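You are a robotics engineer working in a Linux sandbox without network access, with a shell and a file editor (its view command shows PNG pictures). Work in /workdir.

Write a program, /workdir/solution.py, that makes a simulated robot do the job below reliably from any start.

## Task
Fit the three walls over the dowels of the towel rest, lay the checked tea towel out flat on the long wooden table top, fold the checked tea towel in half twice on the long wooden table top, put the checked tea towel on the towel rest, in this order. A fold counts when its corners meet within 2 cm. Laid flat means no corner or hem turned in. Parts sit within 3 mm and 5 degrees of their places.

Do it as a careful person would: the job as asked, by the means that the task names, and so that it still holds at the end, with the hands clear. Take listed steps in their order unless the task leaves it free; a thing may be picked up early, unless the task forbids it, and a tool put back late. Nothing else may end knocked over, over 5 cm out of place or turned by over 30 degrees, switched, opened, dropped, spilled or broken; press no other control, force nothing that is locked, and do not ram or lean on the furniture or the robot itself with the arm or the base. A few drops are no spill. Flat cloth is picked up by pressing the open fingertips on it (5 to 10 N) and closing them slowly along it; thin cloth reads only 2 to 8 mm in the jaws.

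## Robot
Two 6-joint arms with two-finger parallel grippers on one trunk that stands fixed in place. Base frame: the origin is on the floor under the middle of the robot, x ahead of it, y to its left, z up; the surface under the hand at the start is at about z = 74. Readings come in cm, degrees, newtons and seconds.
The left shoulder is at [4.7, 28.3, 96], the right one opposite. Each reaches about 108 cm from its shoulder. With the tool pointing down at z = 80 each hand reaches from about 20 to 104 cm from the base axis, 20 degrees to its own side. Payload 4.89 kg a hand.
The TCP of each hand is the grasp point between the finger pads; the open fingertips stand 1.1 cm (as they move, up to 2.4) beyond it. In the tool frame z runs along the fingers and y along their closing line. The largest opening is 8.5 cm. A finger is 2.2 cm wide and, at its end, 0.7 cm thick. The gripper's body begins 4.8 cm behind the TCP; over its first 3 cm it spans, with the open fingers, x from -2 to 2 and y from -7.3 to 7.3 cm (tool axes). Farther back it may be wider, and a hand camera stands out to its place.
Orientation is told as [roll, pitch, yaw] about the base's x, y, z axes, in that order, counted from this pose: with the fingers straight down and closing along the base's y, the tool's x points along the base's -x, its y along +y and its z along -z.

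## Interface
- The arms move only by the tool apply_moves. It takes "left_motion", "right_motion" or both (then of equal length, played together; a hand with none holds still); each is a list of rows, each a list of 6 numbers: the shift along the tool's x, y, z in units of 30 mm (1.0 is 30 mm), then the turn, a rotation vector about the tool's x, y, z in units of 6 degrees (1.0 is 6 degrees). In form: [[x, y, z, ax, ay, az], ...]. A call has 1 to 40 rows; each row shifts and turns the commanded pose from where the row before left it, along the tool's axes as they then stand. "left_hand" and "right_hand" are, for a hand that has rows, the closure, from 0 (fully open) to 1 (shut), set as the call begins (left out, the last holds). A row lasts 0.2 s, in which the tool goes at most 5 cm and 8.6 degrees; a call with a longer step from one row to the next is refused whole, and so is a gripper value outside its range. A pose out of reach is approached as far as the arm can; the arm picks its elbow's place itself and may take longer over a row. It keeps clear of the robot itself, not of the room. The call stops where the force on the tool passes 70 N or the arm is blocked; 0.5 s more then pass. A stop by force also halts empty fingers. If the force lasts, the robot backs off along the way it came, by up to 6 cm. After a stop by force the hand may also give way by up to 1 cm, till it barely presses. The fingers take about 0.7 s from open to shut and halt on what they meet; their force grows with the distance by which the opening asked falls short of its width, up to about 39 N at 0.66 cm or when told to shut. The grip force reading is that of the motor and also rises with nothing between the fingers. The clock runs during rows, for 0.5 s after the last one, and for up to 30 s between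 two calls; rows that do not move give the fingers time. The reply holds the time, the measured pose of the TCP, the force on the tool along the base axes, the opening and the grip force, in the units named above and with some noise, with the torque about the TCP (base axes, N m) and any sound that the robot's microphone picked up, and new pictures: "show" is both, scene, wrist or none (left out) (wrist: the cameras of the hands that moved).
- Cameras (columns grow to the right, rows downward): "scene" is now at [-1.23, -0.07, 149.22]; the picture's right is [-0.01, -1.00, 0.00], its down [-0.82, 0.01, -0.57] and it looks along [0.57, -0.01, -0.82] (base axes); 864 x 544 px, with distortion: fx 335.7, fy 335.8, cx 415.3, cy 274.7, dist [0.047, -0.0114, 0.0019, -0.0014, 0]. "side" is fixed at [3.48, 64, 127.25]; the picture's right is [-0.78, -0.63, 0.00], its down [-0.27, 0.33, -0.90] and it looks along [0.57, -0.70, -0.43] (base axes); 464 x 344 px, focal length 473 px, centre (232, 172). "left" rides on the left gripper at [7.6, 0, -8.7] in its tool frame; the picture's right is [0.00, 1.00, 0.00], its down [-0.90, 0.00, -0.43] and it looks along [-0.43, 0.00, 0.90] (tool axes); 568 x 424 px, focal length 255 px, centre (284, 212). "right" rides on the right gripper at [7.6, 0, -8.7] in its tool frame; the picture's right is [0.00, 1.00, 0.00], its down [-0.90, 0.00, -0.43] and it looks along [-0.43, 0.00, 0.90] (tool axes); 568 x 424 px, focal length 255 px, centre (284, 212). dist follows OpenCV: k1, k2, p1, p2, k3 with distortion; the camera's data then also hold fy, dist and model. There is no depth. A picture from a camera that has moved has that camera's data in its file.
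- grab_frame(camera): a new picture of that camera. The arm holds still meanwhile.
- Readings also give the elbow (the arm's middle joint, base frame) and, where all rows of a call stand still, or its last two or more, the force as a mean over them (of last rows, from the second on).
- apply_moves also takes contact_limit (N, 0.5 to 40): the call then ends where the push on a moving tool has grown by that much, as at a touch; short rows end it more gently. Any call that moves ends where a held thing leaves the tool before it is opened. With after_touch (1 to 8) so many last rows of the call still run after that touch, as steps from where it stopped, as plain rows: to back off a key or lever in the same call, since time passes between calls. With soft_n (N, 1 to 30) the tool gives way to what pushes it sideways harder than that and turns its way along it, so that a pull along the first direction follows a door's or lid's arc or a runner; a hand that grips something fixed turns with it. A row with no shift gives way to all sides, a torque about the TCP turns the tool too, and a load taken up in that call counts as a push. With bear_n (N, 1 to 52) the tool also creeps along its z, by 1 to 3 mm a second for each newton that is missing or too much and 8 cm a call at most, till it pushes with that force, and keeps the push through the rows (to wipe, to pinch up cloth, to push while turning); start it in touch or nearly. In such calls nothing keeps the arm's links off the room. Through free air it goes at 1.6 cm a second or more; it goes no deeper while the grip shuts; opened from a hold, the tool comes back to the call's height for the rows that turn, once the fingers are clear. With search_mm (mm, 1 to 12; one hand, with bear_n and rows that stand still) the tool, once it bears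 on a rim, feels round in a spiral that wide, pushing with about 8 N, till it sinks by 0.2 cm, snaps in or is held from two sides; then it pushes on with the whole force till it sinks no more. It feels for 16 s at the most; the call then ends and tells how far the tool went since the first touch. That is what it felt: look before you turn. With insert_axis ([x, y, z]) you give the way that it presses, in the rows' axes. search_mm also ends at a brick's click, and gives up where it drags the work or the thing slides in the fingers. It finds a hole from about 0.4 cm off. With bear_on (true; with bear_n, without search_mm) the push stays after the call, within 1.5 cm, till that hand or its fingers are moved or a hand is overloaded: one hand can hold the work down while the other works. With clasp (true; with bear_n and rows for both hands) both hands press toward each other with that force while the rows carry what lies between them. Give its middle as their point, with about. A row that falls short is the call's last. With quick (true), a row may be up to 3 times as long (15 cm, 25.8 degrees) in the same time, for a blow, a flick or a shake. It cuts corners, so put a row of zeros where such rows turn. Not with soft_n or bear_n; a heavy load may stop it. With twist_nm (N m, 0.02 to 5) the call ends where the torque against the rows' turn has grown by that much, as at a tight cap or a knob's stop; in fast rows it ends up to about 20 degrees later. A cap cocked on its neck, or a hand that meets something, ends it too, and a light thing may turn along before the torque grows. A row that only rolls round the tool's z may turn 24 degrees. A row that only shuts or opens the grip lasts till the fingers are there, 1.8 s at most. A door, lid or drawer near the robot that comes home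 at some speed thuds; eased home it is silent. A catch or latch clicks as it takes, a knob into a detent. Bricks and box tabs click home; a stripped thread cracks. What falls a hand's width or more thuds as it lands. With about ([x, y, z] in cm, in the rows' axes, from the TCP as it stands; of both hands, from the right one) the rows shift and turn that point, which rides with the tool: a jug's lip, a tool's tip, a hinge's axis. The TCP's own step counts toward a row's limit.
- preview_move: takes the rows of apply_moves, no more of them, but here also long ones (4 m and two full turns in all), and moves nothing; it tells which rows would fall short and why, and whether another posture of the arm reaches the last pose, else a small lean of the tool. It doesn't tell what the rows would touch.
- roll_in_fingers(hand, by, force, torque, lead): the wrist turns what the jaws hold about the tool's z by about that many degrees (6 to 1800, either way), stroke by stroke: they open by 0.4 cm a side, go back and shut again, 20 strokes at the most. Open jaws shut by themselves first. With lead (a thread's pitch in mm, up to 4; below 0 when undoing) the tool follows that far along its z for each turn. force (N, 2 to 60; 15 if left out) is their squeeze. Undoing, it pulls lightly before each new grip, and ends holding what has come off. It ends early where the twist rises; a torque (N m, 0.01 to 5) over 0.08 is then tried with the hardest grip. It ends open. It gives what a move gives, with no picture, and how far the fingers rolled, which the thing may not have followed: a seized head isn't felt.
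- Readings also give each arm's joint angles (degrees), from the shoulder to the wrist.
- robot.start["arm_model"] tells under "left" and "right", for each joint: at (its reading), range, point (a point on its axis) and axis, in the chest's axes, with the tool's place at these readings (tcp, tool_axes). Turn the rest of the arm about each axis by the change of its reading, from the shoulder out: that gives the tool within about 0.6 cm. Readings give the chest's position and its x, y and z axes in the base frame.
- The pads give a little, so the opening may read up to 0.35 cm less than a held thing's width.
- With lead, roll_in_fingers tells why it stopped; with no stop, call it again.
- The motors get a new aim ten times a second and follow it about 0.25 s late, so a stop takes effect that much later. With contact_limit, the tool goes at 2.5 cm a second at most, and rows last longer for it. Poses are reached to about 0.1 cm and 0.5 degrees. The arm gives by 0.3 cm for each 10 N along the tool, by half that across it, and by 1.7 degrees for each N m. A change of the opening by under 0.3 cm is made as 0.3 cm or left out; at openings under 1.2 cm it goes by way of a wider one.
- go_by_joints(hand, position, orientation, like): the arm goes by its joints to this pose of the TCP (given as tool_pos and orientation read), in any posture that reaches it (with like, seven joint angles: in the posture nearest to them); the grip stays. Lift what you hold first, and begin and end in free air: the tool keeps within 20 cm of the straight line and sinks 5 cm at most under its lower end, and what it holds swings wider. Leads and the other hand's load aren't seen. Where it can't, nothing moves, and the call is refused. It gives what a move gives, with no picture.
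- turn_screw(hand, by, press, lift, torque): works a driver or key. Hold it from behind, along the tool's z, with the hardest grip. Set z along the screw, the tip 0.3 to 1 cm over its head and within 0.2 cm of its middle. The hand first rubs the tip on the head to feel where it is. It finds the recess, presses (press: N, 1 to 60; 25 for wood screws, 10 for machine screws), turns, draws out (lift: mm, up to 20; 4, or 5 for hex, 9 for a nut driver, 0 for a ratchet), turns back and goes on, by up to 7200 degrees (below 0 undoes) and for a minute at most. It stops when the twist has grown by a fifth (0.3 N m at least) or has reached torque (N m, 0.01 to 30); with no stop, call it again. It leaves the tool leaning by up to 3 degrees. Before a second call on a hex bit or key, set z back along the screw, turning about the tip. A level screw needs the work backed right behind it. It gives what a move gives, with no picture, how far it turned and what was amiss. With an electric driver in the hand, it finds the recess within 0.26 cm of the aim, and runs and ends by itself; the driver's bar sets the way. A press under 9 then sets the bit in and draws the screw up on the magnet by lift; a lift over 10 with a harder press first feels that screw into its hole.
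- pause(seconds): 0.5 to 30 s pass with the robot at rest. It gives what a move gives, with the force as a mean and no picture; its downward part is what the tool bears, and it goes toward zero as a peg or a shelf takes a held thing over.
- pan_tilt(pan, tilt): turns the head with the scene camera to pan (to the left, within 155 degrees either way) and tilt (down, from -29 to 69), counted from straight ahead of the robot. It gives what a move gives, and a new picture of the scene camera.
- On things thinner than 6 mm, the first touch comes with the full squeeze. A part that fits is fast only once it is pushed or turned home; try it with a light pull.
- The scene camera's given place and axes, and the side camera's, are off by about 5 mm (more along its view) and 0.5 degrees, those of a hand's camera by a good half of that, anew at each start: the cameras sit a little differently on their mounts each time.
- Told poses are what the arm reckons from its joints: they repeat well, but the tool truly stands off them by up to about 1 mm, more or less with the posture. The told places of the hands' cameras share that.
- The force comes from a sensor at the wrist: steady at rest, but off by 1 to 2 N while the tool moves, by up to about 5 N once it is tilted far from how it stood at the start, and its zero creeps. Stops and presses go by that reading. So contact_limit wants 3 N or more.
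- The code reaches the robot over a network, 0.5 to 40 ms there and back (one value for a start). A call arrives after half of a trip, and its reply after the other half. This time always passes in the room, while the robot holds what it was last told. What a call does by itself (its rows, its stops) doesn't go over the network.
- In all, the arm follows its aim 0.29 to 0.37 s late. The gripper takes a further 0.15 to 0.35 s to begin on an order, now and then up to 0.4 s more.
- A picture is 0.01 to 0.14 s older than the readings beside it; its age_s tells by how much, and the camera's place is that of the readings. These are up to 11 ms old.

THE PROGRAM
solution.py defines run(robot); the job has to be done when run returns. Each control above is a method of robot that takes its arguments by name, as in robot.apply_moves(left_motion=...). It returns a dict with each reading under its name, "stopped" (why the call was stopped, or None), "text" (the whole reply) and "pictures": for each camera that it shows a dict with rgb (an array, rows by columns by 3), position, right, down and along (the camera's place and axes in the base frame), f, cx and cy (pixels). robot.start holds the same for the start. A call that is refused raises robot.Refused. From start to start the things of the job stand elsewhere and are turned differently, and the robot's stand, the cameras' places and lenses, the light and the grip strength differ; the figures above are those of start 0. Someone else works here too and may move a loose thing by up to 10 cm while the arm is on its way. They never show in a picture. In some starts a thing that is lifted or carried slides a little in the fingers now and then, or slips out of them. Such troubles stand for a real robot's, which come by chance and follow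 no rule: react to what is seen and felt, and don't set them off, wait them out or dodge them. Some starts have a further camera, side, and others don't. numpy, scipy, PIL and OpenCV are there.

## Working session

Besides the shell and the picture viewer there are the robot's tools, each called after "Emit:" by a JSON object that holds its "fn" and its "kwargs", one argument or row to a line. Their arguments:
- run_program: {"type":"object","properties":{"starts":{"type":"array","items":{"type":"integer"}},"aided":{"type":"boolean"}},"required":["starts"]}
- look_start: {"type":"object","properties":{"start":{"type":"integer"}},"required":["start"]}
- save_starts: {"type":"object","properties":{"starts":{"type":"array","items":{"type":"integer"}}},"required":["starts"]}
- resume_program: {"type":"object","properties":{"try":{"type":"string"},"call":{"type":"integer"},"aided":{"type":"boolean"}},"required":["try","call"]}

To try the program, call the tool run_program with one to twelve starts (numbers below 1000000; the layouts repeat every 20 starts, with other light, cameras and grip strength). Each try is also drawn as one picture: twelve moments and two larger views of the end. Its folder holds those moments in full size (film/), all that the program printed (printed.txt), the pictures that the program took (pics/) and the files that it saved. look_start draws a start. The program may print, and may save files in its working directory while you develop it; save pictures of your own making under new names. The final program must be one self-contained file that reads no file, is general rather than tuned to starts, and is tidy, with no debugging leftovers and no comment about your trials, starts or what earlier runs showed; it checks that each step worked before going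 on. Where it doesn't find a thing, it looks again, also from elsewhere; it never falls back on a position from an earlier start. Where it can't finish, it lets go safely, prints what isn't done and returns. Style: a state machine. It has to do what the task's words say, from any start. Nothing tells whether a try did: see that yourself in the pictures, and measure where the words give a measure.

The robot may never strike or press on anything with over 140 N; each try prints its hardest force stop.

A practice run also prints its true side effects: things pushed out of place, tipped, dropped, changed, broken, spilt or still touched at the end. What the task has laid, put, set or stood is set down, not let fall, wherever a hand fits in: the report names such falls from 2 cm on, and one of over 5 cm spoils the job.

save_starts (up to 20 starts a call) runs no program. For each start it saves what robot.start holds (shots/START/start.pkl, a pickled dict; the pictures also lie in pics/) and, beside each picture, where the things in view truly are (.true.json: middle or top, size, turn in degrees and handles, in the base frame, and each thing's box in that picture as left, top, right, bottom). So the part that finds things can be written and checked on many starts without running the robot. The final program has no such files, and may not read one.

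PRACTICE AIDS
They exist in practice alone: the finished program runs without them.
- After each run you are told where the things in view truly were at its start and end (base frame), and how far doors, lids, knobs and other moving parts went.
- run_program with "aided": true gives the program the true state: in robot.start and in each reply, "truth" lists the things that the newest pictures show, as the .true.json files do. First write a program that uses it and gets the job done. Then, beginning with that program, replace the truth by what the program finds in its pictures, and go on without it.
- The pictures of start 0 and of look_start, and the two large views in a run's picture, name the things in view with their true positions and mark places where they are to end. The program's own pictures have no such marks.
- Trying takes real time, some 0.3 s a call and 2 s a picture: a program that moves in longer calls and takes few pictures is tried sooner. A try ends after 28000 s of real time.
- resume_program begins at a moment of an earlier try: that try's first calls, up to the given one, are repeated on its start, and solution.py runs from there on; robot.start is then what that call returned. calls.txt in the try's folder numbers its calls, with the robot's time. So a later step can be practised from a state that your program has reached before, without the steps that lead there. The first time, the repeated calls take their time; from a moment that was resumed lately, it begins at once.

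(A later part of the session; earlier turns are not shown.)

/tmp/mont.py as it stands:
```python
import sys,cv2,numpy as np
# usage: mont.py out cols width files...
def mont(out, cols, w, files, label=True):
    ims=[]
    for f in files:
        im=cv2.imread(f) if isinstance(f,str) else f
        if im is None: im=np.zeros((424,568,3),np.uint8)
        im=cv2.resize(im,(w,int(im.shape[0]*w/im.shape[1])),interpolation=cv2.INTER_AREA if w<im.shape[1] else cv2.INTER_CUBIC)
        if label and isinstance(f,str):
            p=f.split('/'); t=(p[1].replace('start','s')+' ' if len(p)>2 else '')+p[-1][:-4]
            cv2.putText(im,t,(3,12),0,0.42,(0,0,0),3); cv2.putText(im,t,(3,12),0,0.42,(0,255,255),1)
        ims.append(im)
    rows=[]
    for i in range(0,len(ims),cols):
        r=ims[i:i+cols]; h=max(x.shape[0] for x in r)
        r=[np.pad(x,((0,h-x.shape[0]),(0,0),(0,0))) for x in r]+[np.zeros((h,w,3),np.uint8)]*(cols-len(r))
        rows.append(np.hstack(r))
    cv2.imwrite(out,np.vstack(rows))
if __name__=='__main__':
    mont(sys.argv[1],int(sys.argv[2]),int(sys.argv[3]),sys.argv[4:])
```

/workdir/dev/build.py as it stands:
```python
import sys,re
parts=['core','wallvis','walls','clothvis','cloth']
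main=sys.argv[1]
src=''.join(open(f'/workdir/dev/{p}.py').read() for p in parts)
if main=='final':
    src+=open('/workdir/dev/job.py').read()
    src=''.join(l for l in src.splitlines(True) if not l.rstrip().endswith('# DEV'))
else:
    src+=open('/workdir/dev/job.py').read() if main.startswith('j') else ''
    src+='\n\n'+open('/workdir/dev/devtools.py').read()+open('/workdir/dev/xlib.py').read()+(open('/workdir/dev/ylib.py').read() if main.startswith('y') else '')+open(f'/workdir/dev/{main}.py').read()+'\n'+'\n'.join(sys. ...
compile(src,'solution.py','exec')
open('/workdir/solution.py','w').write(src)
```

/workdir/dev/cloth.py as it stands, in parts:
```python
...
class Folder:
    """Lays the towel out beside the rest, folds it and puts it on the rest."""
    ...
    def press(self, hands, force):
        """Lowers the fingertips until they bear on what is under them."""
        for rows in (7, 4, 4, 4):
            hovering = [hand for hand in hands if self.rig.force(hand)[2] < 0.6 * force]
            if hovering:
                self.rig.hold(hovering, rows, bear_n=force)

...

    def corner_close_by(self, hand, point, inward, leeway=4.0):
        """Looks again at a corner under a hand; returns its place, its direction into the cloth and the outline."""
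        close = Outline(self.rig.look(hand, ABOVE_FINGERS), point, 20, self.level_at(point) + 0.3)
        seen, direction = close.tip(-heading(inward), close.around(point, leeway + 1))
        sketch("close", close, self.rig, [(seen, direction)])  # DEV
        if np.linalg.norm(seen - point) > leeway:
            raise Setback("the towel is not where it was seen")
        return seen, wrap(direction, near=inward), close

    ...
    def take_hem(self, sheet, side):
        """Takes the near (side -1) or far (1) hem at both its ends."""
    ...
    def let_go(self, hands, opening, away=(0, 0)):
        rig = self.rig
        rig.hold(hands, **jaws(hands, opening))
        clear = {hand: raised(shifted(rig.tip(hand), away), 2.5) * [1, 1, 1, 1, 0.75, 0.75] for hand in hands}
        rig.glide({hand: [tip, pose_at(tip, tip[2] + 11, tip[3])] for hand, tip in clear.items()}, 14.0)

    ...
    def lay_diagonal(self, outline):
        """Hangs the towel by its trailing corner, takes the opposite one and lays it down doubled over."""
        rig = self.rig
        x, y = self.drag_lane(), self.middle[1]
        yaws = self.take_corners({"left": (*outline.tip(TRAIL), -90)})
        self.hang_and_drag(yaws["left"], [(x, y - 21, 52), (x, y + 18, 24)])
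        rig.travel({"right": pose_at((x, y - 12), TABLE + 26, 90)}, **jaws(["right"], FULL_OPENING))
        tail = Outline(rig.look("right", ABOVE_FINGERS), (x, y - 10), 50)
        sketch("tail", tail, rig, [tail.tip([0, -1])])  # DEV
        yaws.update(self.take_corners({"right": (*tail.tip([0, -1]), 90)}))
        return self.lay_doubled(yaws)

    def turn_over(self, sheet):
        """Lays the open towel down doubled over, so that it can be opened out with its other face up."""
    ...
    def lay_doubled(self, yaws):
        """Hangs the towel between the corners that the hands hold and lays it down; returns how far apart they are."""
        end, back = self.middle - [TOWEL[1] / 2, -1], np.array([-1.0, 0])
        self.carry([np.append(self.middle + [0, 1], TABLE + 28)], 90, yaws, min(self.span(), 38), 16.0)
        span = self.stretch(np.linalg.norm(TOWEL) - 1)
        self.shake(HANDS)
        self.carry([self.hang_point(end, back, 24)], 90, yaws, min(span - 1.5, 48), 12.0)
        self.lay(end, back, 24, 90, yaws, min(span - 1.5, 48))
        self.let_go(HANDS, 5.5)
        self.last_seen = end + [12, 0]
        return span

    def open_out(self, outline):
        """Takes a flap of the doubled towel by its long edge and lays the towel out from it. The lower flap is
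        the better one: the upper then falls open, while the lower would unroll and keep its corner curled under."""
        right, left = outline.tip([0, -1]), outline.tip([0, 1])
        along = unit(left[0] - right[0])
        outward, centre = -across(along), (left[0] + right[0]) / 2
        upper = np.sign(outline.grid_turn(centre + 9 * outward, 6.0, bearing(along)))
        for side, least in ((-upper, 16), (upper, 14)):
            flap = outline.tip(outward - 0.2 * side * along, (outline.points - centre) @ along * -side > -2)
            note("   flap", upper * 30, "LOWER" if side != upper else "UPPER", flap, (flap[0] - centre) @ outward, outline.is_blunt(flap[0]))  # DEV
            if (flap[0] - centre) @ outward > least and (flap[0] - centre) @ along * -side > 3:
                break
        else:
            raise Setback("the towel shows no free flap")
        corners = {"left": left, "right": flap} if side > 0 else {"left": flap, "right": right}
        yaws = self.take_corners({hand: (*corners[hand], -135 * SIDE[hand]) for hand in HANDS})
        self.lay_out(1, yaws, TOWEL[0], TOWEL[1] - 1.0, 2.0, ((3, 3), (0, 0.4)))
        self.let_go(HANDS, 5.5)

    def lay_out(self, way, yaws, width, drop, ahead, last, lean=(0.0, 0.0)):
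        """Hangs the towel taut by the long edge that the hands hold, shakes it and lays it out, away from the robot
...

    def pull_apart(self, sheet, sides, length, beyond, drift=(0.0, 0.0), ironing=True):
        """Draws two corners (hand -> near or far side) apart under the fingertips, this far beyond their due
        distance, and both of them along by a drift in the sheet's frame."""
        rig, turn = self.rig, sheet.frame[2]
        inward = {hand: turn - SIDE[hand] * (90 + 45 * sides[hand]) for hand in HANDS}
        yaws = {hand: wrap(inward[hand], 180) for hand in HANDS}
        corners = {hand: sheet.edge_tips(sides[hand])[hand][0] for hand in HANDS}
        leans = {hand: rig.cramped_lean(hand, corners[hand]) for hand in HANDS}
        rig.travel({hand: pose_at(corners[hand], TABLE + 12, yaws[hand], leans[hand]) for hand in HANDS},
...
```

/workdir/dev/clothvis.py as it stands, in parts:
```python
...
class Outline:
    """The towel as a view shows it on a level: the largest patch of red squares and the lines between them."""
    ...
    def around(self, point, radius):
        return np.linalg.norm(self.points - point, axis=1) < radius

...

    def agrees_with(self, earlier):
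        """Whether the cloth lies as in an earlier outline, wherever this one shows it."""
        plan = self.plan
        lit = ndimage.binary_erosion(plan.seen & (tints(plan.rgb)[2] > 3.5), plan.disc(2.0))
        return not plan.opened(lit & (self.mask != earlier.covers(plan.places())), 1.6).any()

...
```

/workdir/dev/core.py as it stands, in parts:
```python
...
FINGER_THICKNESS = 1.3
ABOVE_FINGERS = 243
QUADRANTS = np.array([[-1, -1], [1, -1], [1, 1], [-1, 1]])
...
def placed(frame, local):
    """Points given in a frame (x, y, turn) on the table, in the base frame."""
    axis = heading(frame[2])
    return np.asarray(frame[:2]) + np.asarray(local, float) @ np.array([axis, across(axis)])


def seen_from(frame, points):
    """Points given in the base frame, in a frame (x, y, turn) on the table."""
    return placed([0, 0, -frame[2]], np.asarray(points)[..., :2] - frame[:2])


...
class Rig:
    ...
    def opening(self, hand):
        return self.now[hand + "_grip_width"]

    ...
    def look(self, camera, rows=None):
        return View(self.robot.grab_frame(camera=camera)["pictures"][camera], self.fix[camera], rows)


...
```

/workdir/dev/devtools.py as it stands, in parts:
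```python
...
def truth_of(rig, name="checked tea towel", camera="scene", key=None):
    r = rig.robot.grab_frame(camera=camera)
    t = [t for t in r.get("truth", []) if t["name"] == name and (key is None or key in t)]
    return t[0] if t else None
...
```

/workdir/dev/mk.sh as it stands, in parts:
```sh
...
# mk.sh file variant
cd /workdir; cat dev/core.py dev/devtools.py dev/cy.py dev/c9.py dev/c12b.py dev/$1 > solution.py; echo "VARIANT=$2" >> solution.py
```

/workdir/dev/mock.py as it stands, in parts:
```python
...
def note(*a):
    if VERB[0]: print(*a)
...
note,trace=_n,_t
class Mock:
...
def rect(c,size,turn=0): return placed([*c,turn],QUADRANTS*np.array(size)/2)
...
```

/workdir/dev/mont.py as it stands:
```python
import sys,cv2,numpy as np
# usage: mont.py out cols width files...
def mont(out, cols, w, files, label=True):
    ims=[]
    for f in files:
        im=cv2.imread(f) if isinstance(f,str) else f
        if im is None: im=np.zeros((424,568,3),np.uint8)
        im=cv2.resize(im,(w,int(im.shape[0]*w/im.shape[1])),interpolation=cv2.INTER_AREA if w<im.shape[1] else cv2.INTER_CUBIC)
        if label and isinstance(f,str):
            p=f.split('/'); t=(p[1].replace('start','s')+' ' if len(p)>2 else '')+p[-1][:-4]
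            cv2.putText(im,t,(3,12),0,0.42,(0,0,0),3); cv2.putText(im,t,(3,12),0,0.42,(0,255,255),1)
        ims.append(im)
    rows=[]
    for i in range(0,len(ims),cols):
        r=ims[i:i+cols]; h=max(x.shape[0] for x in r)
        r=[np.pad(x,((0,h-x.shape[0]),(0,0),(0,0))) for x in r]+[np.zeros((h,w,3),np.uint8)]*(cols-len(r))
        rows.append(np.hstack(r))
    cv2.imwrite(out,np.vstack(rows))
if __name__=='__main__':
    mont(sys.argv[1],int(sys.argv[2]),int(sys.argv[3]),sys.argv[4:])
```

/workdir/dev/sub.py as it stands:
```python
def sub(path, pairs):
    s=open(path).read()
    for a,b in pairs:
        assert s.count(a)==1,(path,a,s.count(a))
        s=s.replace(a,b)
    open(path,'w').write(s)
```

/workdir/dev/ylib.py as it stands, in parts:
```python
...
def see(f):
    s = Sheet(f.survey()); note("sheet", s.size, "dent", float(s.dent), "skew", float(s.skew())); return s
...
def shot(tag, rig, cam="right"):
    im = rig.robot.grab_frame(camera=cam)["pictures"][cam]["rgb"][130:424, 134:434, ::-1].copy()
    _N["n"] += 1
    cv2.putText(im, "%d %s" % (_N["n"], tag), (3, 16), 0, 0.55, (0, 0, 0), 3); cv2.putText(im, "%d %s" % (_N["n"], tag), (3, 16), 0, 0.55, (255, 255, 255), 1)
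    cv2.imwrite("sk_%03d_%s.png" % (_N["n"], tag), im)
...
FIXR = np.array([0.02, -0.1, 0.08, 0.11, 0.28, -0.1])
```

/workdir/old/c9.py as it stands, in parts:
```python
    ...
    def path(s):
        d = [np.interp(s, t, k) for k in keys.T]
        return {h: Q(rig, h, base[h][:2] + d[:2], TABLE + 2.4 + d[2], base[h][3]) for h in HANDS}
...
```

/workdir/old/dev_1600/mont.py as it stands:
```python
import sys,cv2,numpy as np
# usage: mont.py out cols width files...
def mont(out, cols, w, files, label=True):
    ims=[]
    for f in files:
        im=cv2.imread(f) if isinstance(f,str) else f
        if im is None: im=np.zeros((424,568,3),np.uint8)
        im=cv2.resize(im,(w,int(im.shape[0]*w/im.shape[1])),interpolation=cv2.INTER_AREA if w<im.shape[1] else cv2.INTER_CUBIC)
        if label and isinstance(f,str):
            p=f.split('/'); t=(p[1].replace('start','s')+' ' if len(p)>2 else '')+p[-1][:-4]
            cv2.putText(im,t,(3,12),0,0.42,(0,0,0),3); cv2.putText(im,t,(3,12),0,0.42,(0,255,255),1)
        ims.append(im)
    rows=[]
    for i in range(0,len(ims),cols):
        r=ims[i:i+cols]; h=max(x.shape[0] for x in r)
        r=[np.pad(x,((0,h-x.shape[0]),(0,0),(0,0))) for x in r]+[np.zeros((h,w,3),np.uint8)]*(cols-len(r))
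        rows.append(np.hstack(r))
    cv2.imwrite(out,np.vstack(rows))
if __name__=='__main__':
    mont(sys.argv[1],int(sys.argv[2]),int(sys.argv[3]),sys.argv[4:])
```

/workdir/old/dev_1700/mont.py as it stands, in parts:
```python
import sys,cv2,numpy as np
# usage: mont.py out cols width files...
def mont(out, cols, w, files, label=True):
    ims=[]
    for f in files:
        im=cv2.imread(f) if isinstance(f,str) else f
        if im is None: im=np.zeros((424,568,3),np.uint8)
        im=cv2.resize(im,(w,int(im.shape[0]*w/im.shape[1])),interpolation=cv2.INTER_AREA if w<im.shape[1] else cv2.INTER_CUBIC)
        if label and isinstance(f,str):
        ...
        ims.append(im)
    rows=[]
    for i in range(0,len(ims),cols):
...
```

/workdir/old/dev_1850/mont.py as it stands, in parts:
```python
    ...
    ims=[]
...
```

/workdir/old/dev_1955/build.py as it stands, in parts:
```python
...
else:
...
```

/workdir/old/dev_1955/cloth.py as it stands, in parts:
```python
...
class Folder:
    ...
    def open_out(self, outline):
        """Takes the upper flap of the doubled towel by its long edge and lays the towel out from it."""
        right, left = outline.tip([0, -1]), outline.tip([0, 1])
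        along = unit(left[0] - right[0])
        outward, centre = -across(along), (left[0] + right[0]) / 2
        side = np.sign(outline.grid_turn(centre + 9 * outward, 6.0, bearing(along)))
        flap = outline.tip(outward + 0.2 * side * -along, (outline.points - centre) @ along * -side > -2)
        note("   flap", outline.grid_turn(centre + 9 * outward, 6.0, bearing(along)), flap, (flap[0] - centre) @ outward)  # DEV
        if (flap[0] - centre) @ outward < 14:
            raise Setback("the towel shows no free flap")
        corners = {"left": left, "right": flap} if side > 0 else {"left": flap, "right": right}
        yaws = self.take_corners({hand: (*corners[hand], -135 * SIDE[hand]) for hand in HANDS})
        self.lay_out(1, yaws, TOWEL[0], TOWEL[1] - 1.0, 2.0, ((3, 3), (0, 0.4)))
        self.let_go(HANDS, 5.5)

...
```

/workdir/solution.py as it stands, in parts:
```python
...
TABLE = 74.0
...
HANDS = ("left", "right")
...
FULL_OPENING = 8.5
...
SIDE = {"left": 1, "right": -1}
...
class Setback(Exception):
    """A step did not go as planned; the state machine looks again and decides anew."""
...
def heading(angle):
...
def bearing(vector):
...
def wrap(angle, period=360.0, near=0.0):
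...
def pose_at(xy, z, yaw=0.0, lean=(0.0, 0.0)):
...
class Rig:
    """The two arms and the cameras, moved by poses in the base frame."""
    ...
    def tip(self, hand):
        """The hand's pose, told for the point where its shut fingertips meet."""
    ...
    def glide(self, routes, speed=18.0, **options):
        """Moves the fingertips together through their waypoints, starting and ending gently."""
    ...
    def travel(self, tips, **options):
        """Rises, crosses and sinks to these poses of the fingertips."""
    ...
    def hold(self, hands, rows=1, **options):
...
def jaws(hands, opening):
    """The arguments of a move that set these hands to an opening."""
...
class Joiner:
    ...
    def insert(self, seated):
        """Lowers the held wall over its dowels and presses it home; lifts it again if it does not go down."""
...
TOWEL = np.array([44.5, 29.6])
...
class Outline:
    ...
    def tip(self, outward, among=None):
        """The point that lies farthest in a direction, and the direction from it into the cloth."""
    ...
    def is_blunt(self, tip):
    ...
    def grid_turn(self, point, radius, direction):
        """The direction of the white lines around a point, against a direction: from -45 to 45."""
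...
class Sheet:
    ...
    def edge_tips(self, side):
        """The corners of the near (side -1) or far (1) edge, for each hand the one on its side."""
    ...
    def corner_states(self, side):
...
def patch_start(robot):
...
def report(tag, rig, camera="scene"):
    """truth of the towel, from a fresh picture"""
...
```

View /workdir/v/a.png

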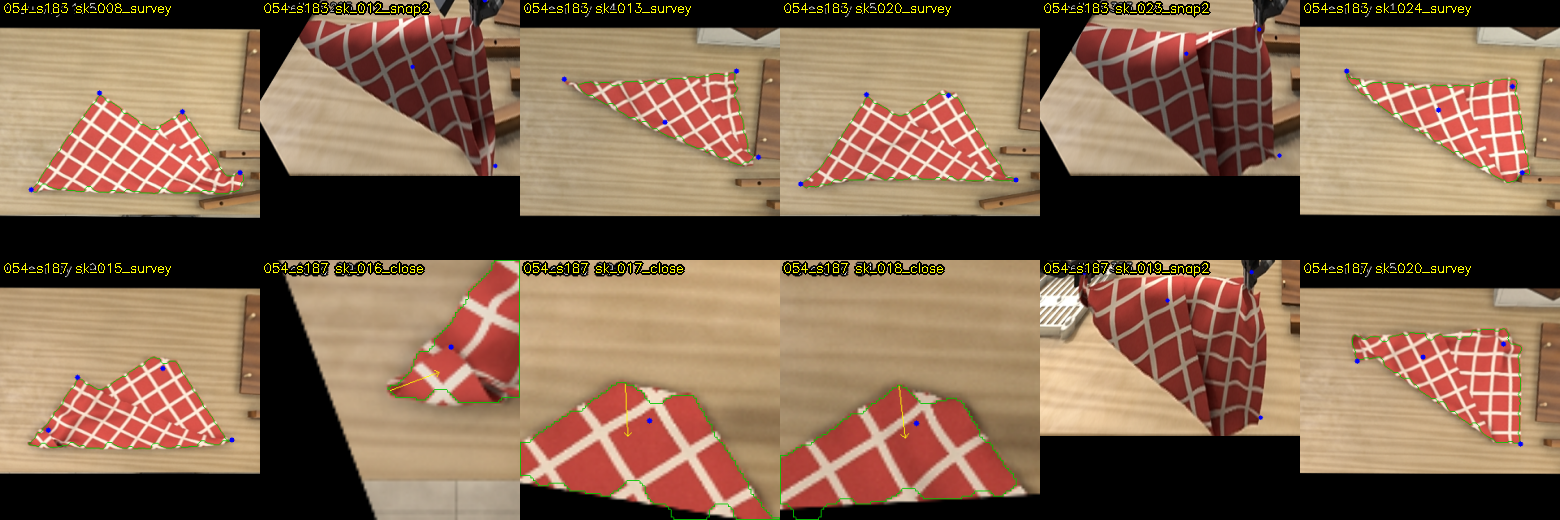

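```bash
cd /workdir && grep -n "" runs/054_start185/log.txt | sed -n 22,42p | cut -c1-200; awk '$1>205 && $1<240' runs/054_start185/trace.txt | cut -c1-230; ls runs/054_start185/pics | tail -40 | grep png | tr '\n' ' '; ls runs/054_start185/film; grep -n "436\.\|376\." runs/054_start181/calls.txt; grep calibrated runs/054_start181/log.txt; grep "436\." runs/054_start181/log.txt | cut -c1-200
```

```text
22:[ 429|157.1]    pinched 4.90 [] [('right', 0.23, 9.3)]
23:[ 460|164.1]    stretched 51.20 [-0.3 -1.9  0.2] [ 0.7  2.6 -0.3]
24:[ 484|169.8]    snap settled [[-1.8, -9.0, -20.1], [0.0, 23.7, 1.1], [1.3, 14.0, -20.9], [0.2, -25.3, -1.4]]
25:[ 518|179.1] STATE survey
26:[ 528|186.8]    seen [[54.7, 7.6, 74.7], [37.6, 40.3, 75.6], [58.6, 30.9, 74.3], [37.2, -6.9, 74.1]] 0.57 76.80 gaps [36.9, 43.4, 22.7, 23.0, 23.6, 47.2]
27:[ 528|186.8] sheet [22.02 46.63] dent 11.58 [45.96 18.66  1.41] area 692.96
28:[ 528|186.8] STATE open_out
29:[ 528|186.8]    flap -30.0 LOWER (array([54.33,  7.76]), 168.3991893906922) 16.62 False
30:[ 577|203.8]    pinched 4.90 [] [('left', 0.35, 13.8), ('right', 0.23, 42.6)]
31:[ 607|209.1]    stretched 38.07 [-0.9 -0.9  0.4] [0.3 1.  0.2]
32:[ 638|215.2]    snap settled [[1.4, -20.9, 1.4], [-1.4, 17.5, 1.3], [-1.4, 2.9, -16.0], [-4.0, -21.9, -16.8]]
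33:[ 690|225.9] STATE survey
34:[ 725|234.0]    seen [[39.5, -26.7, 109.0], [51.6, -16.1, 76.5], [48.1, -31.1, 75.9], [39.1, -21.8, 87.4]] 0.11 110.00 gaps [36.3, 17.3, 22.2, 15.4, 34.5, 17.5]
35:[ 748|238.9]    seen [[56.8, -25.7, 118.2], [64.3, -23.0, 81.6], [68.6, -26.1, 75.3], [61.0, -16.2, 96.2]] 0.08 119.30 gaps [37.5, 24.3, 24.3, 8.2, 44.5, 16.4]
36:[ 768|245.1]    seen [[39.7, -26.9, 109.2], [54.2, -24.5, 76.5], [63.5, -23.0, 75.3], [39.3, -20.4, 86.7]] 0.21 110.30 gaps [35.9, 26.9, 23.4, 9.5, 41.6, 18.5]
37:[ 791|251.2]    seen [[51.9, -25.1, 124.3], [65.2, -25.5, 88.0], [60.3, -25.3, 77.2], [55.2, -16.3, 101.8]] 0.09 125.20 gaps [38.7, 26.7, 24.4, 11.9, 47.8, 19.4]
38:[ 791|251.2] SETBACK survey the towel was not seen whole
39:[ 791|251.2] STATE put_towel_down
40:[ 803|254.6] STATE survey
41:[ 820|258.6]    seen [[56.6, -29.9, 118.3], [67.0, -31.1, 81.2], [62.6, -30.8, 75.3], [62.1, -21.2, 95.7]] 0.08 119.20 gaps [38.5, 22.6, 24.8, 7.4, 43.4, 18.2]
42:[ 829|260.8]    seen [[67.5, -14.4, 118.4], [78.8, -15.7, 81.6], [76.9, -16.9, 74.1], [71.5, -4.9, 96.2]] 0.08 119.40 gaps [38.5, 25.7, 24.5, 7.8, 45.4, 19.6]
207.3 apply_moves [14, 14] {} l [ 49.74  32.93 109.95  45.1    0.07   0.07] F[-0.1 -0.1 -0.2] w0.32 g13 r [ 49.6   -1.37 109.98 135.4   -0.28  -0.14] F[ 0.3  0.  -0.6] w0.23 g43  
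209.1 apply_moves [11, 11] {'contact_limit': 3} l [ 49.73  34.82 110.01  45.1   -0.07   0.07] F[-0.9 -0.9  0.4] w0.35 g13 r [ 49.58  -3.24 110.05 135.    -0.21  -0.07] F[0.3 1.  0.2] w0.23 g43 stopped in row 6 (left hand): the for
211.1 apply_moves [7, 7] {'quick': True} l [ 49.76  34.85 109.99  45.1   -0.     0.14] F[ 1.2 -1.3 -0.8] w0.35 g13 r [ 49.58  -3.28 110.01 135.    -0.14  -0.14] F[ 0.2  1.3 -0.6] w0.23 g43  
213.9 apply_moves [11, 11] {} l [ 29.61  34.58 107.92  45.1   -0.     0.  ] F[ 0.1 -0.3  0.1] w0.32 g13 r [ 29.66  -3.1  108.04 135.2   -0.21   0.21] F[ 0.7  0.5 -0.5] w0.23 g43  
215.2 apply_moves [3, 3] {} l [ 29.62  34.56 107.95  45.1   -0.     0.14] F[ 0.2 -0.5  0.4] w0.32 g12 r [ 29.69  -3.11 108.05 135.2   -0.21   0.21] F[ 0.4  0.5 -0.4] w0.23 g43  
222.2 apply_moves [32, 32] {} l [69.31 34.71 77.03 45.1  -0.07 -0.35] F[-0.8 -0.5  0.3] w0.35 g13 r [ 69.1   -3.06  76.82 134.9    0.14  -0.  ] F[-0.1  1.1  0.4] w0.23 g42  
223.9 apply_moves [1, 1] {'left_hand': 0.3529411764705882, 'right_hand': 0.3529411764705882} l [69.31 34.72 77.03 45.2  -0.07 -0.35] F[-0.4 -0.3 -0.2] w5.51 g0 r [ 69.09  -3.05  76.78 135.2    0.07   0.07] F[0.2 0.6 0.3] w5.48 g0 
225.9 apply_moves [7, 7] {} l [69.31 34.71 90.48 45.2  -0.07 -0.07] F[ 0.   0.5 -0.2] w5.51 g0 r [ 69.11  -3.11  90.32 135.2    0.07   0.07] F[ 0.4  0.4 -0.1] w5.48 g0  
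231.1 apply_moves [23] {'right_hand': 0.0} r [ 41.76 -31.83 108.18  -0.5   -0.    -0.4 ] F[ 0.4  0.3 -0.5] w8.47 g0  
234.0 apply_moves [11] {'left_hand': 0.0} l [ 56.38  15.66 117.35  -0.3    0.4   -0.2 ] F[-0.1  0.9  0. ] w8.53 g0  
236.8 apply_moves [11, 11] {'left_hand': 0.0, 'right_hand': 0.0} l [ 41.88  49.97 108.39   0.2   -0.1    0.1 ] F[-0.1  0.1  0.2] w8.53 g0 r [ 41.99 -32.05 108.47   0.2    0.1    0.2 ] F[ 0.1  0.4 -0.4] w8.47 g0  
238.9 apply_moves [7] {'right_hand': 0.0} r [ 59.15 -30.88 117.4   -0.2   -0.1    0.  ] F[-0.1  0.  -0.3] w8.47 g0  
198_scene.png 200_right.png 202_right.png 204_right.png 207_left.png 212_scene.png 214_right.png 216_right.png 219_left.png 222_right.png 227_scene.png 229_right.png 231_right.png 234_left.png 237_right.png 242_scene.png 244_right.png 246_right.png 248_right.png 251_left.png 00_0s.png
01_22s.png
02_48s.png
03_81s.png
04_108s.png
05_141s.png
06_170s.png
07_215s.png
08_251s.png
09_318s.png
10_360s.png
11_405s.png
177:177 376.9 s apply_moves
178:178 376.9 s grab_frame
212:212 436.7 s apply_moves
213:213 436.7 s grab_frame
[  49| 35.9] calibrated left [ 0.33 -0.07 -0.28 -0.24 -0.09 -0.26] [ 50.68 -16.13 -88.9 ] 0.04 [6, 6, 5, 5, 4, 5, 5]
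[  89| 61.6] calibrated right [ 0.12 -0.49 -0.12  0.21  0.17  0.5 ] [ 50.58 -16.13 -88.98] 0.05 [6, 6, 6, 5, 4, 4, 5]
[1322|436.7]    seen [[37.5, 2.2, 74.4], [40.1, 44.5, 74.1], [67.3, 47.2, 74.6], [66.5, 3.4, 74.1]] 0.94 74.90 gaps [42.4, 43.8, 29.0, 27.3, 54.0, 48.8]
[1322|436.7] sheet [28.35 44.53] dent 2.00 [52.51 24.78 -1.24] area 1222.56
[1322|436.7] STATE check_laid
[1322|436.7]    corners [3, 1, 3, 3] narrow 27.2 skew 3.85
[1322|436.7] STATE turn_over
```

```bash
cd /workdir && python3 dev/mont.py v/a.png 3 520 runs/054_start185/pics/200_right.png runs/054_start185/film/08_251s.png runs/054_start185/pics/198_scene.png; awk '$1>195 && $1<205' runs/054_start185/trace.txt | cut -c1-260
```

```text
195.2 apply_moves [7, 7] {'left_hand': 0.4235294117647058, 'right_hand': 0.4235294117647058} l [38.94 41.3  77.18 92.3   0.1   0.  ] F[-0.3  0.3  0.9] w4.93 g0 r [ 52.54   8.08  77.15 167.7   -0.14  -0.17] F[0.7 0.3 0.2] w4.93 g0  
197.2 apply_moves [7, 7] {'bear_n': 7.0} l [38.97 41.28 76.25 92.3  -0.    0.  ] F[-0.5 -0.3  9.8] w4.96 g2 r [ 52.57   8.14  76.24 167.7   -0.04  -0.2 ] F[-0.6 -1.2  7.1] w4.96 g1  
202.8 apply_moves [1, 1] {'bear_n': 7.0, 'left_hand': 1.0, 'right_hand': 1.0} l [38.99 41.24 76.54 92.2   0.2  -0.09] F[-6.6 -3.3 31.2] w0.35 g13 r [ 52.66   8.17  76.55 167.3    0.59  -0.13] F[-0.2 -0.2  6.7] w0.23 g43  
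203.8 apply_moves [2, 2] {'left_hand': 1.0, 'right_hand': 1.0} l [38.9  41.29 78.4  92.2   0.2  -0.09] F[-1.   0.1 -0.5] w0.35 g14 r [ 52.62   8.12  78.22 167.3    0.39  -0.09] F[ 0.4  0.  -0.6] w0.23 g43  
```

View /workdir/v/a.png

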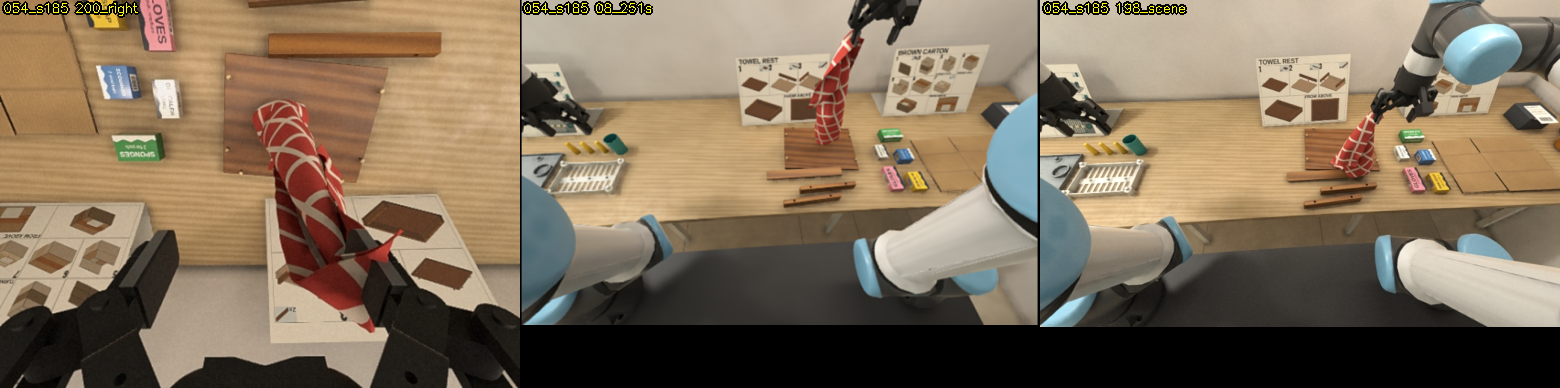

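```bash
cd /workdir && python3 - <<'E'
import sys; sys.path.insert(0,'dev')
from sub import sub
s=open('dev/cloth.py').read()
a=s.index('        return self.lay_doubled(yaws)'); b=s.index('        end, back = self.middle - [TOWEL[1] / 2, -1]')
s=s[:a]+s[b:]
a=s.index('        """Takes a flap of the doubled'); b=s.index('        right, left = outline.tip([0, -1])')
s=s[:a]+'        """Takes the upper flap of the doubled towel by its long edge and lays the towel out from it."""\n'+s[b:]
a=s.index('        upper = np.sign('); b=s.index('        corners = {"left": left, "right": flap}')
s=s[:a]+'''        side = np.sign(outline.grid_turn(centre + 9 * outward, 6.0, bearing(along)))
        flap = outline.tip(outward - 0.2 * side * along, (outline.points - centre) @ along * -side > -2)
        note("   flap", outline.grid_turn(centre + 9 * outward, 6.0, bearing(along)), flap, (flap[0] - centre) @ outward)  # DEV
        if (flap[0] - centre) @ outward < 14:
            raise Setback("the towel shows no free flap")
'''+s[b:]
open('dev/cloth.py','w').write(s)
sub('dev/cloth.py',[('''    def pull_apart(self''','''    def turn_over(self, sheet, side):
        """Lays the towel out from a long edge with its other face up, so that what was curled under stands up.
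        The strip beyond the fingers stays turned over."""
        self.take_hem(sheet, side)
        self.lay_out(-side, {hand: -90.0 * SIDE[hand] for hand in HANDS}, TOWEL[0] - 1.3, TOWEL[1] - 7.0, 2.0,
                     ((3, 3), (0, 0.6)))
        self.let_go(HANDS, 3.0)

    def pull_apart(self''')])
E
cat > dev/y4.py <<'E'
FIXL = np.array([0.33,-0.07,-0.28,-0.24,-0.09,-0.26]); FIXR = np.array([0.12,-0.49,-0.12,0.21,0.17,0.5])
def setup181(robot):
    patch_start(robot)
    rig = Rig(robot); f = Folder(rig, np.array([50.6, -16.1, -89.0]), 19.2)
    rig.fix["left"] = FIXL; rig.fix["right"] = FIXR
    f.last_seen = np.array([50., 25.])
    return rig, f
def iron_test(f, s, hand, side):
    rig = f.rig; inward = s.frame[2] - SIDE[hand] * (90 + 45 * side); yaw = wrap(inward, 180)
    c = s.edge_tips(side)[hand][0]
    rig.travel({hand: pose_at(c, TABLE + 12, yaw)}, **jaws([hand], FULL_OPENING))
    c, _, close = f.corner_close_by(hand, c, inward, 5.5); note("tip", c, "blunt", close.is_blunt(c))
    def way(*w): return {hand: [pose_at(c + i * heading(inward), TABLE + h, yaw) for i, h in w]}
    report("   before", rig)
    rig.glide(way((5.5, 6), (5.5, 0.45), (3, 0.4), (-2.6, 0.35), (-3, 3)), 8.0, **jaws([hand], 0.5)); report("   wiped ", rig)
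    rig.glide(way((3, 3), (3, 0.4), (-0.6, 0.35)), 8.0); report("   over  ", rig)
    f.press([hand], 5.0); report("   under ", rig); rig.glide(way((-0.6, 3)), 8.0); report("   5N    ", rig)
    rig.glide(way((3, 3), (3, 0.4), (-0.6, 0.35)), 8.0); f.press([hand], 15.0); rig.hold([hand], 15, bear_n=15.0); rig.glide(way((-0.6, 3)), 8.0); report("   15N   ", rig)
    rig.travel({hand: pose_at(c, TABLE + 12, yaw)}, **jaws([hand], FULL_OPENING))
    c, _, close = f.corner_close_by(hand, c, inward, 5.5); note("tip", c, "blunt", close.is_blunt(c))
def run(robot):
    rig, f = setup181(robot)
    try:
        s = see(f); note("FLIP"); f.turn_over(s, 1); s = see(f); note(s.corner_states(-1) + s.corner_states(1))
        iron_test(f, s, "left", 1); s = see(f); note(s.corner_states(-1) + s.corner_states(1))
    except Setback as e:
        note("SETBACK", e)
E
python3 dev/build.py y4 && python3 - <<'E'
import sys; sys.argv=sys.argv[:1]
exec(open('/workdir/dev/mock.py').read().split("if __name__")[0])
G={}; exec(compile(open('/workdir/solution.py').read(),'solution.py','exec'),G)
m=Mock(1); m.poly=rect((52,25),(29,44),2); m.gridturn=2
G['run'](m); print(open('/tmp/mock/log.txt').read()[-900:])
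E
```

```text
[   0|  3.8] sheet [29.4  44.27] dent 0.58 skew 0.24
[   0|  3.8] FLIP
[   0| 13.8]    pinched 5.10 () [('right', 0.3, 0.1), ('left', 0.3, 0.0)]
[   0| 18.2]    stretched 40.68 [0. 0. 0.] [0. 0. 0.]
[   0| 40.0] sheet [29.4  44.22] dent 0.59 skew 0.14
[   0| 40.0] [3, 3, 3, 2]
[   1| 42.9] tip [65.7  46.95] blunt False
[   1| 67.1] tip [65.6  46.95] blunt False
[   1| 70.0] sheet [29.35 44.23] dent 0.54 skew 0.15
[   1| 70.0] [3, 3, 3, 2]
```

Emit:
{"fn": "resume_program", "kwargs": {
  "try": "054_start181",
  "call": 213,
  "aided": true
}}

```text
start 181: the program ran to its end; ended at 514 s after 43 calls; force stops 0; side effects: none; picture: runs/055_start181/film.png
truly, at the start (base frame, cm): towel rest middle [50.6, -16.2, 75.5], turned -89.0 degrees; long wall middle [33.7, -23.0, 75.8], turned -84.0 degrees; short wall middle [27.5, -26.2, 75.8], turned -91.0 degrees; short wall middle [22.8, -29.7, 75.8], turned -90.0 degrees; checked tea towel middle [49.0, 15.9, 76.1], its own corners [[47.9, 25.1, 76.9], [43.0, 11.6, 74.1], [45.2, 6.5, 75.9], [58.1, 23.8, 74.1]], 23% lying open; long wooden table top top [54.0, 5.0, 74.0], turned 90.0 degrees; towel rest top [49.7, -16.2, 75.2], turned -89.0 degrees; descaler box middle [44.5, -53.0, 75.4], turned 0.0 degrees; sponge box middle [54.0, -60.5, 75.8], turned -90.0 degrees; scourer box middle [41.5, -61.5, 75.9], turned 0.0 degrees; glove box middle [31.0, -53.0, 75.3], turned 0.0 degrees; towel rest leaflet middle [76.7, -14.4, 87.3], turned -87.0 degrees; dish soap box middle [29.0, -61.5, 75.5], turned 0.0 degrees
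truly, at the end (base frame, cm): towel rest middle [51.5, -21.1, 75.5], turned -89.0 degrees; long wall middle [33.7, -23.0, 75.8], turned -84.0 degrees; short wall middle [27.5, -26.2, 75.8], turned -91.0 degrees; short wall middle [22.8, -29.7, 75.8], turned -90.0 degrees; checked tea towel middle [45.2, 27.4, 74.1], its own corners [[58.4, 4.9, 74.1], [58.0, 49.0, 75.7], [40.0, 49.6, 75.1], [39.9, 5.4, 74.3]], 83% lying open; long wooden table top top [54.0, 5.0, 74.0], turned 90.0 degrees; towel rest top [50.6, -21.2, 75.2], turned -89.0 degrees; descaler box middle [44.5, -53.0, 75.4], turned 0.0 degrees; glove box middle [31.0, -53.0, 75.3], turned 0.0 degrees; scourer box middle [41.5, -61.5, 75.9], turned 0.0 degrees; sponge box middle [54.0, -60.5, 75.8], turned -90.0 degrees
truly, parts that move: brown carton left top flap turns from 90 (shut) to 0 (open) degrees: 0 at the start, 0 to 0 on the way, 0 at the end; brown carton left wall turns from 90 (shut) to 0 (open) degrees: 2 at the start, 2 to 2 on the way, 2 at the end; brown carton front top flap turns from 90 (shut) to 0 (open) degrees: 0 at the start, 0 to 0 on the way, 0 at the end
```

```bash
cd /workdir; cut -c1-200 runs/055_start181/log.txt; python3 dev/mont.py v/a.png 6 260 $(ls runs/055_start181/sk_* | tail -6)
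```

```text
[1453|438.2]    seen [[37.5, 2.2, 74.4], [40.1, 44.5, 74.1], [67.3, 47.2, 74.6], [66.5, 3.4, 74.1]] 0.94 74.90 gaps [42.4, 43.8, 29.0, 27.3, 54.0, 48.8]
[1453|438.2] sheet [28.3  44.56] dent 2.10 skew 4.03
[1453|438.2] FLIP
[1508|457.0]    pinched 5.10 () [('right', 0.28, 10.9), ('left', 0.23, 38.7)]
[1533|462.2]    stretched 42.95 [ 0.7 -1.9  0.2] [-0.7  2.1 -0.4]
[1563|468.6]    snap settled [[-1.7, -22.5, -22.3], [1.4, 20.7, -20.9], [1.8, 22.0, -3.0], [0.4, -22.2, -3.7]]
[1623|486.1]    seen [[57.7, 3.8, 74.1], [56.1, 47.3, 75.5], [38.9, 48.4, 75.1], [39.3, 4.2, 74.3]] 0.83 75.50 gaps [43.6, 44.2, 18.4, 17.2, 48.4, 46.3]
[1623|486.1] sheet [23.96 44.59] dent 1.34 skew -1.00
[1623|486.1] [0, 0, 3, 1]
[1628|489.1] tip [56.58 47.74] blunt True
[1629|489.1]    before [[57.7, 3.8, 74.1], [56.1, 47.3, 75.5], [38.9, 48.4, 75.1], [39.3, 4.2, 74.3]] 0.83 75.50 gaps [43.6, 44.2, 18.4, 17.2, 48.4, 46.3]
[1641|493.4]    wiped  [[57.7, 3.8, 74.1], [56.8, 48.0, 75.7], [38.9, 48.4, 75.1], [39.3, 4.2, 74.3]] 0.83 75.70 gaps [44.2, 44.2, 18.4, 17.9, 48.4, 47.2]
[1649|496.1]    over   [[58.4, 4.9, 74.1], [58.4, 49.3, 75.4], [40.0, 49.6, 75.1], [39.9, 5.3, 74.3]] 0.83 75.40 gaps [44.4, 44.3, 18.5, 18.4, 48.3, 47.7]
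[1659|498.2]    under  [[58.4, 4.9, 74.1], [58.5, 49.4, 75.0], [40.0, 49.6, 75.1], [39.9, 5.3, 74.3]] 0.83 75.10 gaps [44.5, 44.3, 18.5, 18.5, 48.3, 47.9]
[1667|499.7]    5N     [[58.4, 4.9, 74.1], [57.9, 49.0, 75.7], [40.0, 49.6, 75.1], [39.9, 5.3, 74.3]] 0.83 75.70 gaps [44.1, 44.3, 18.5, 17.9, 48.3, 47.3]
[1704|509.5]    15N    [[58.4, 4.9, 74.1], [58.0, 49.0, 75.7], [40.0, 49.6, 75.1], [39.9, 5.4, 74.3]] 0.83 75.70 gaps [44.1, 44.2, 18.5, 18.0, 48.3, 47.2]
[1707|511.2] tip [58.31 49.27] blunt False
[1711|514.3]    seen [[58.4, 4.9, 74.1], [58.0, 49.0, 75.7], [40.0, 49.6, 75.1], [39.9, 5.4, 74.3]] 0.83 75.70 gaps [44.1, 44.2, 18.5, 18.0, 48.3, 47.2]
[1711|514.3] sheet [24.06 44.62] dent 0.69 skew -0.16
[1711|514.3] [0, 3, 3, 3]
```

View /workdir/v/a.png

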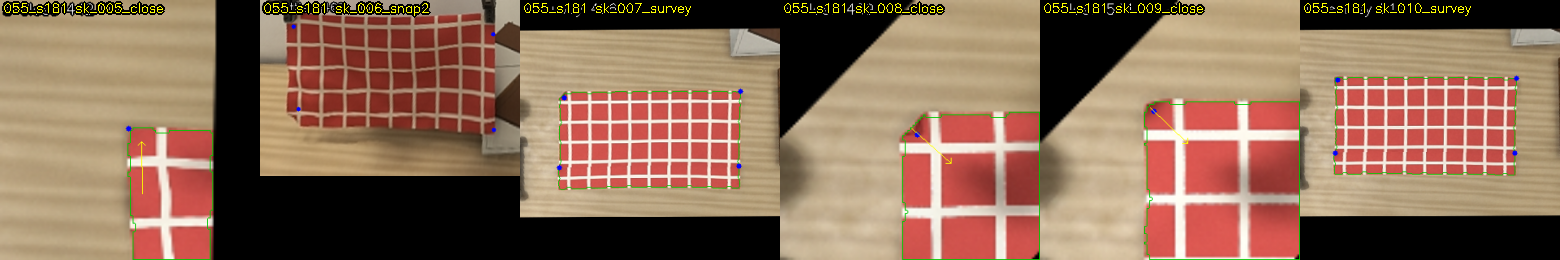

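```bash
cd /workdir
grep -n "486\.\|514\." runs/055_start181/calls.txt; head -3 runs/055_start181/calls.txt; python3 - <<'E'
import sys; sys.path.insert(0,'dev')
from sub import sub
sub('dev/clothvis.py',[('''    def agrees_with(self''','''    def hems_meet(self, tip, inward):
        """Where the two hems that run into a corner would meet, and the direction from there into the cloth."""
        inward += self.grid_turn(tip, 8.0, inward + 45)
        frame = np.append(tip, inward - 45)
        local = seen_from(frame, self.points[self.around(tip, 10.0)])
        hems = [np.median([local[np.abs(local[:, 1 - axis] - along) < 0.6, axis].min() for along in (2.8, 4.0, 5.2)])
                for axis in range(2)]
        return placed(frame, hems), inward

    def agrees_with(self''')])
y=open('dev/y4.py').read()
open('dev/ylib.py','a').write(y[:y.index('def iron_test')])
E
cat > dev/y5.py <<'E'
V = dict(hover=0.45, over=(10, 2.5), rel=(0.8, 2.5))
def flapinfo(tag, rig):
    t = truth_of(rig); K = np.array(t["own_corners"]); note(tag, K[1], "k0", K[0], "k0k1 %.1f" % np.linalg.norm((K[1] - K[0])[:2]), "top", t.get("top_z"), "w %.2f g %.0f" % (rig.opening("left"), rig.now["left_grasp_force"]))
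def outside_look(f, hand, c, inward):
    rig = f.rig
    rig.travel({hand: pose_at(c + [0, 3 * SIDE[hand]], TABLE + 10, -90 * SIDE[hand])}, **jaws([hand], FULL_OPENING))
    c, _, close = f.corner_close_by(hand, c, inward, 5.5)
    ideal, inward = close.hems_meet(c, inward)
    note("tip", c, "ideal", ideal, "inward", inward, "short %.2f" % ((c - ideal) @ heading(inward)))
    return ideal, inward
def run(robot):
    rig, f = setup181(robot); hand = "left"
    try:
        c, inward = outside_look(f, hand, np.array([56.6, 47.7]), -135.0)
        yaw = wrap(inward + 90, 180, -90)
        def way(*w): return {hand: [pose_at(c + (1.75 + i) * heading(inward), TABLE + h, yaw) for i, h in w]}
        flapinfo("before", rig)
        rig.glide(way((0, 5), (0, V["hover"])), 10.0, **jaws([hand], 4.5))
        rig.hold([hand], **jaws([hand], 0)); flapinfo("gripped", rig); shot("grip", rig, hand)
        rig.glide(way((1, 3), (5, 5), V["over"]), 8.0); flapinfo("over", rig); shot("over", rig, hand)
        rig.glide(way((5, 5), V["rel"]), 8.0); flapinfo("back", rig); shot("back", rig, hand)
        rig.hold([hand], **jaws([hand], 5.0)); flapinfo("opened", rig)
        rig.glide(way((V["rel"][0], 9)), 8.0); flapinfo("clear", rig)
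        outside_look(f, hand, c, inward)
    except Setback as e:
        note("SETBACK", e)
E
python3 dev/build.py y5
```

```text
235:235 486.1 s apply_moves
236:236 486.1 s grab_frame
255:255 514.3 s apply_moves
256:256 514.3 s grab_frame
1 2.7 s apply_moves
2 2.7 s grab_frame
3 5.1 s apply_moves
```

Emit:
{"fn": "resume_program", "kwargs": {
  "try": "055_start181",
  "call": 236,
  "aided": true
}}

```text
start 181: the program crashed; ended at 490 s after 2 calls; force stops 0; side effects: none; picture: runs/056_start181/film.png
truly, at the start (base frame, cm): towel rest middle [50.6, -16.2, 75.5], turned -89.0 degrees; long wall middle [33.7, -23.0, 75.8], turned -84.0 degrees; short wall middle [27.5, -26.2, 75.8], turned -91.0 degrees; short wall middle [22.8, -29.7, 75.8], turned -90.0 degrees; checked tea towel middle [49.0, 15.9, 76.1], its own corners [[47.9, 25.1, 76.9], [43.0, 11.6, 74.1], [45.2, 6.5, 75.9], [58.1, 23.8, 74.1]], 23% lying open; long wooden table top top [54.0, 5.0, 74.0], turned 90.0 degrees; towel rest top [49.7, -16.2, 75.2], turned -89.0 degrees; descaler box middle [44.5, -53.0, 75.4], turned 0.0 degrees; sponge box middle [54.0, -60.5, 75.8], turned -90.0 degrees; scourer box middle [41.5, -61.5, 75.9], turned 0.0 degrees; glove box middle [31.0, -53.0, 75.3], turned 0.0 degrees; towel rest leaflet middle [76.7, -14.4, 87.3], turned -87.0 degrees; dish soap box middle [29.0, -61.5, 75.5], turned 0.0 degrees
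truly, at the end (base frame, cm): towel rest middle [51.5, -21.1, 75.5], turned -89.0 degrees; long wall middle [33.7, -23.0, 75.8], turned -84.0 degrees; short wall middle [27.5, -26.2, 75.8], turned -91.0 degrees; short wall middle [22.8, -29.7, 75.8], turned -90.0 degrees; checked tea towel middle [44.4, 26.2, 74.1], its own corners [[57.7, 3.8, 74.1], [56.1, 47.3, 75.5], [38.9, 48.4, 75.1], [39.3, 4.2, 74.3]], 83% lying open; long wooden table top top [54.0, 5.0, 74.0], turned 90.0 degrees; towel rest top [50.6, -21.2, 75.2], turned -89.0 degrees; cutlery cup middle [53.5, 62.5, 78.3], turned -90.0 degrees; drying peg middle [53.5, 69.4, 77.4], turned -90.0 degrees; drying peg middle [53.5, 75.2, 77.4], turned -90.0 degrees; glass tier middle [39.0, 69.8, 76.1], turned -90.0 degrees; drying peg middle [53.5, 81.0, 77.4], turned -90.0 degrees; descaler box middle [44.5, -53.0, 75.4], turned 0.0 degrees; glove box middle [31.0, -53.0, 75.3], turned 0.0 degrees; scourer box middle [41.5, -61.5, 75.9], turned 0.0 degrees; sponge box middle [54.0, -60.5, 75.8], turned -90.0 degrees
Traceback (most recent call last):
  File "solution.py", line 1837, in run
    c, inward = outside_look(f, hand, np.array([56.6, 47.7]), -135.0)
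                ~~~~~~~~~~~~^^^^^^^^^^^^^^^^^^^^^^^^^^^^^^^^^^^^^^^^^
  File "solution.py", line 1831, in outside_look
    ideal, inward = close.hems_meet(c, inward)
                    ~~~~~~~~~~~~~~~^^^^^^^^^^^
  File "solution.py", line 1040, in hems_meet
    hems = [np.median([local[np.abs(local[:, 1 - axis] - along) < 0.6, axis].min() for along in (2.8, 4.0, 5.2)])
                       ~~~~~~~~~~~~~~~~~~~~~~~~~~~~~~~~~~~~~~~~~~~~~~~~~~~~~~~~~^^
ValueError: zero-size array to reduction operation minimum which has no identity
```

```bash
cd /workdir; d=$(ls -d runs/* | tail -1); cut -c1-200 $d/log.txt; python3 dev/mont.py v/a.png 5 280 $(ls $d/sk_* | tail -5)
```

```text
(no output)
```

View /workdir/v/a.png

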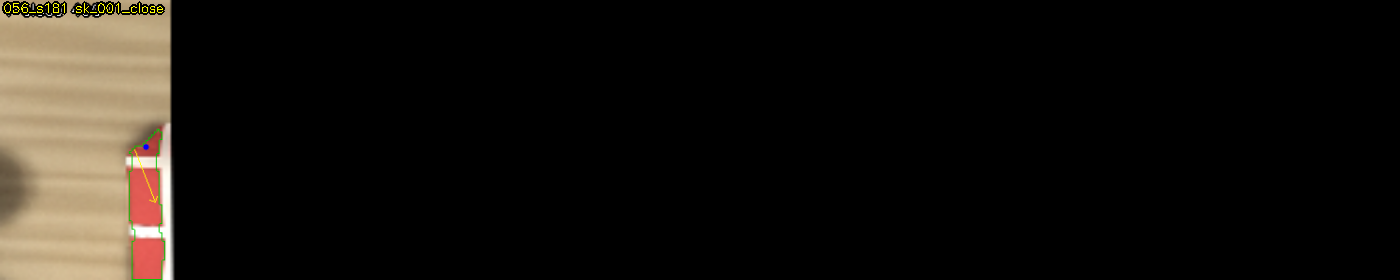

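```bash
cd /workdir && python3 - <<'E'
import sys; sys.path.insert(0,'dev')
from sub import sub
sub('dev/core.py',[('ABOVE_FINGERS = 243','ABOVE_FINGERS, ABOVE_PALM = 243, 370')])
sub('dev/cloth.py',[('''inward, leeway=4.0):''','''inward, leeway=4.0, rows=ABOVE_FINGERS):'''),('''close = Outline(self.rig.look(hand, ABOVE_FINGERS), point, 20,''','''close = Outline(self.rig.look(hand, rows), point, 20,''')])
sub('dev/y5.py',[('c + [0, 3 * SIDE[hand]], TABLE + 10','c + [2, 3 * SIDE[hand]], TABLE + 7'),('inward, 5.5)','inward, 5.5, ABOVE_PALM)')])
E
python3 dev/build.py y5
```

```text
(no output)
```

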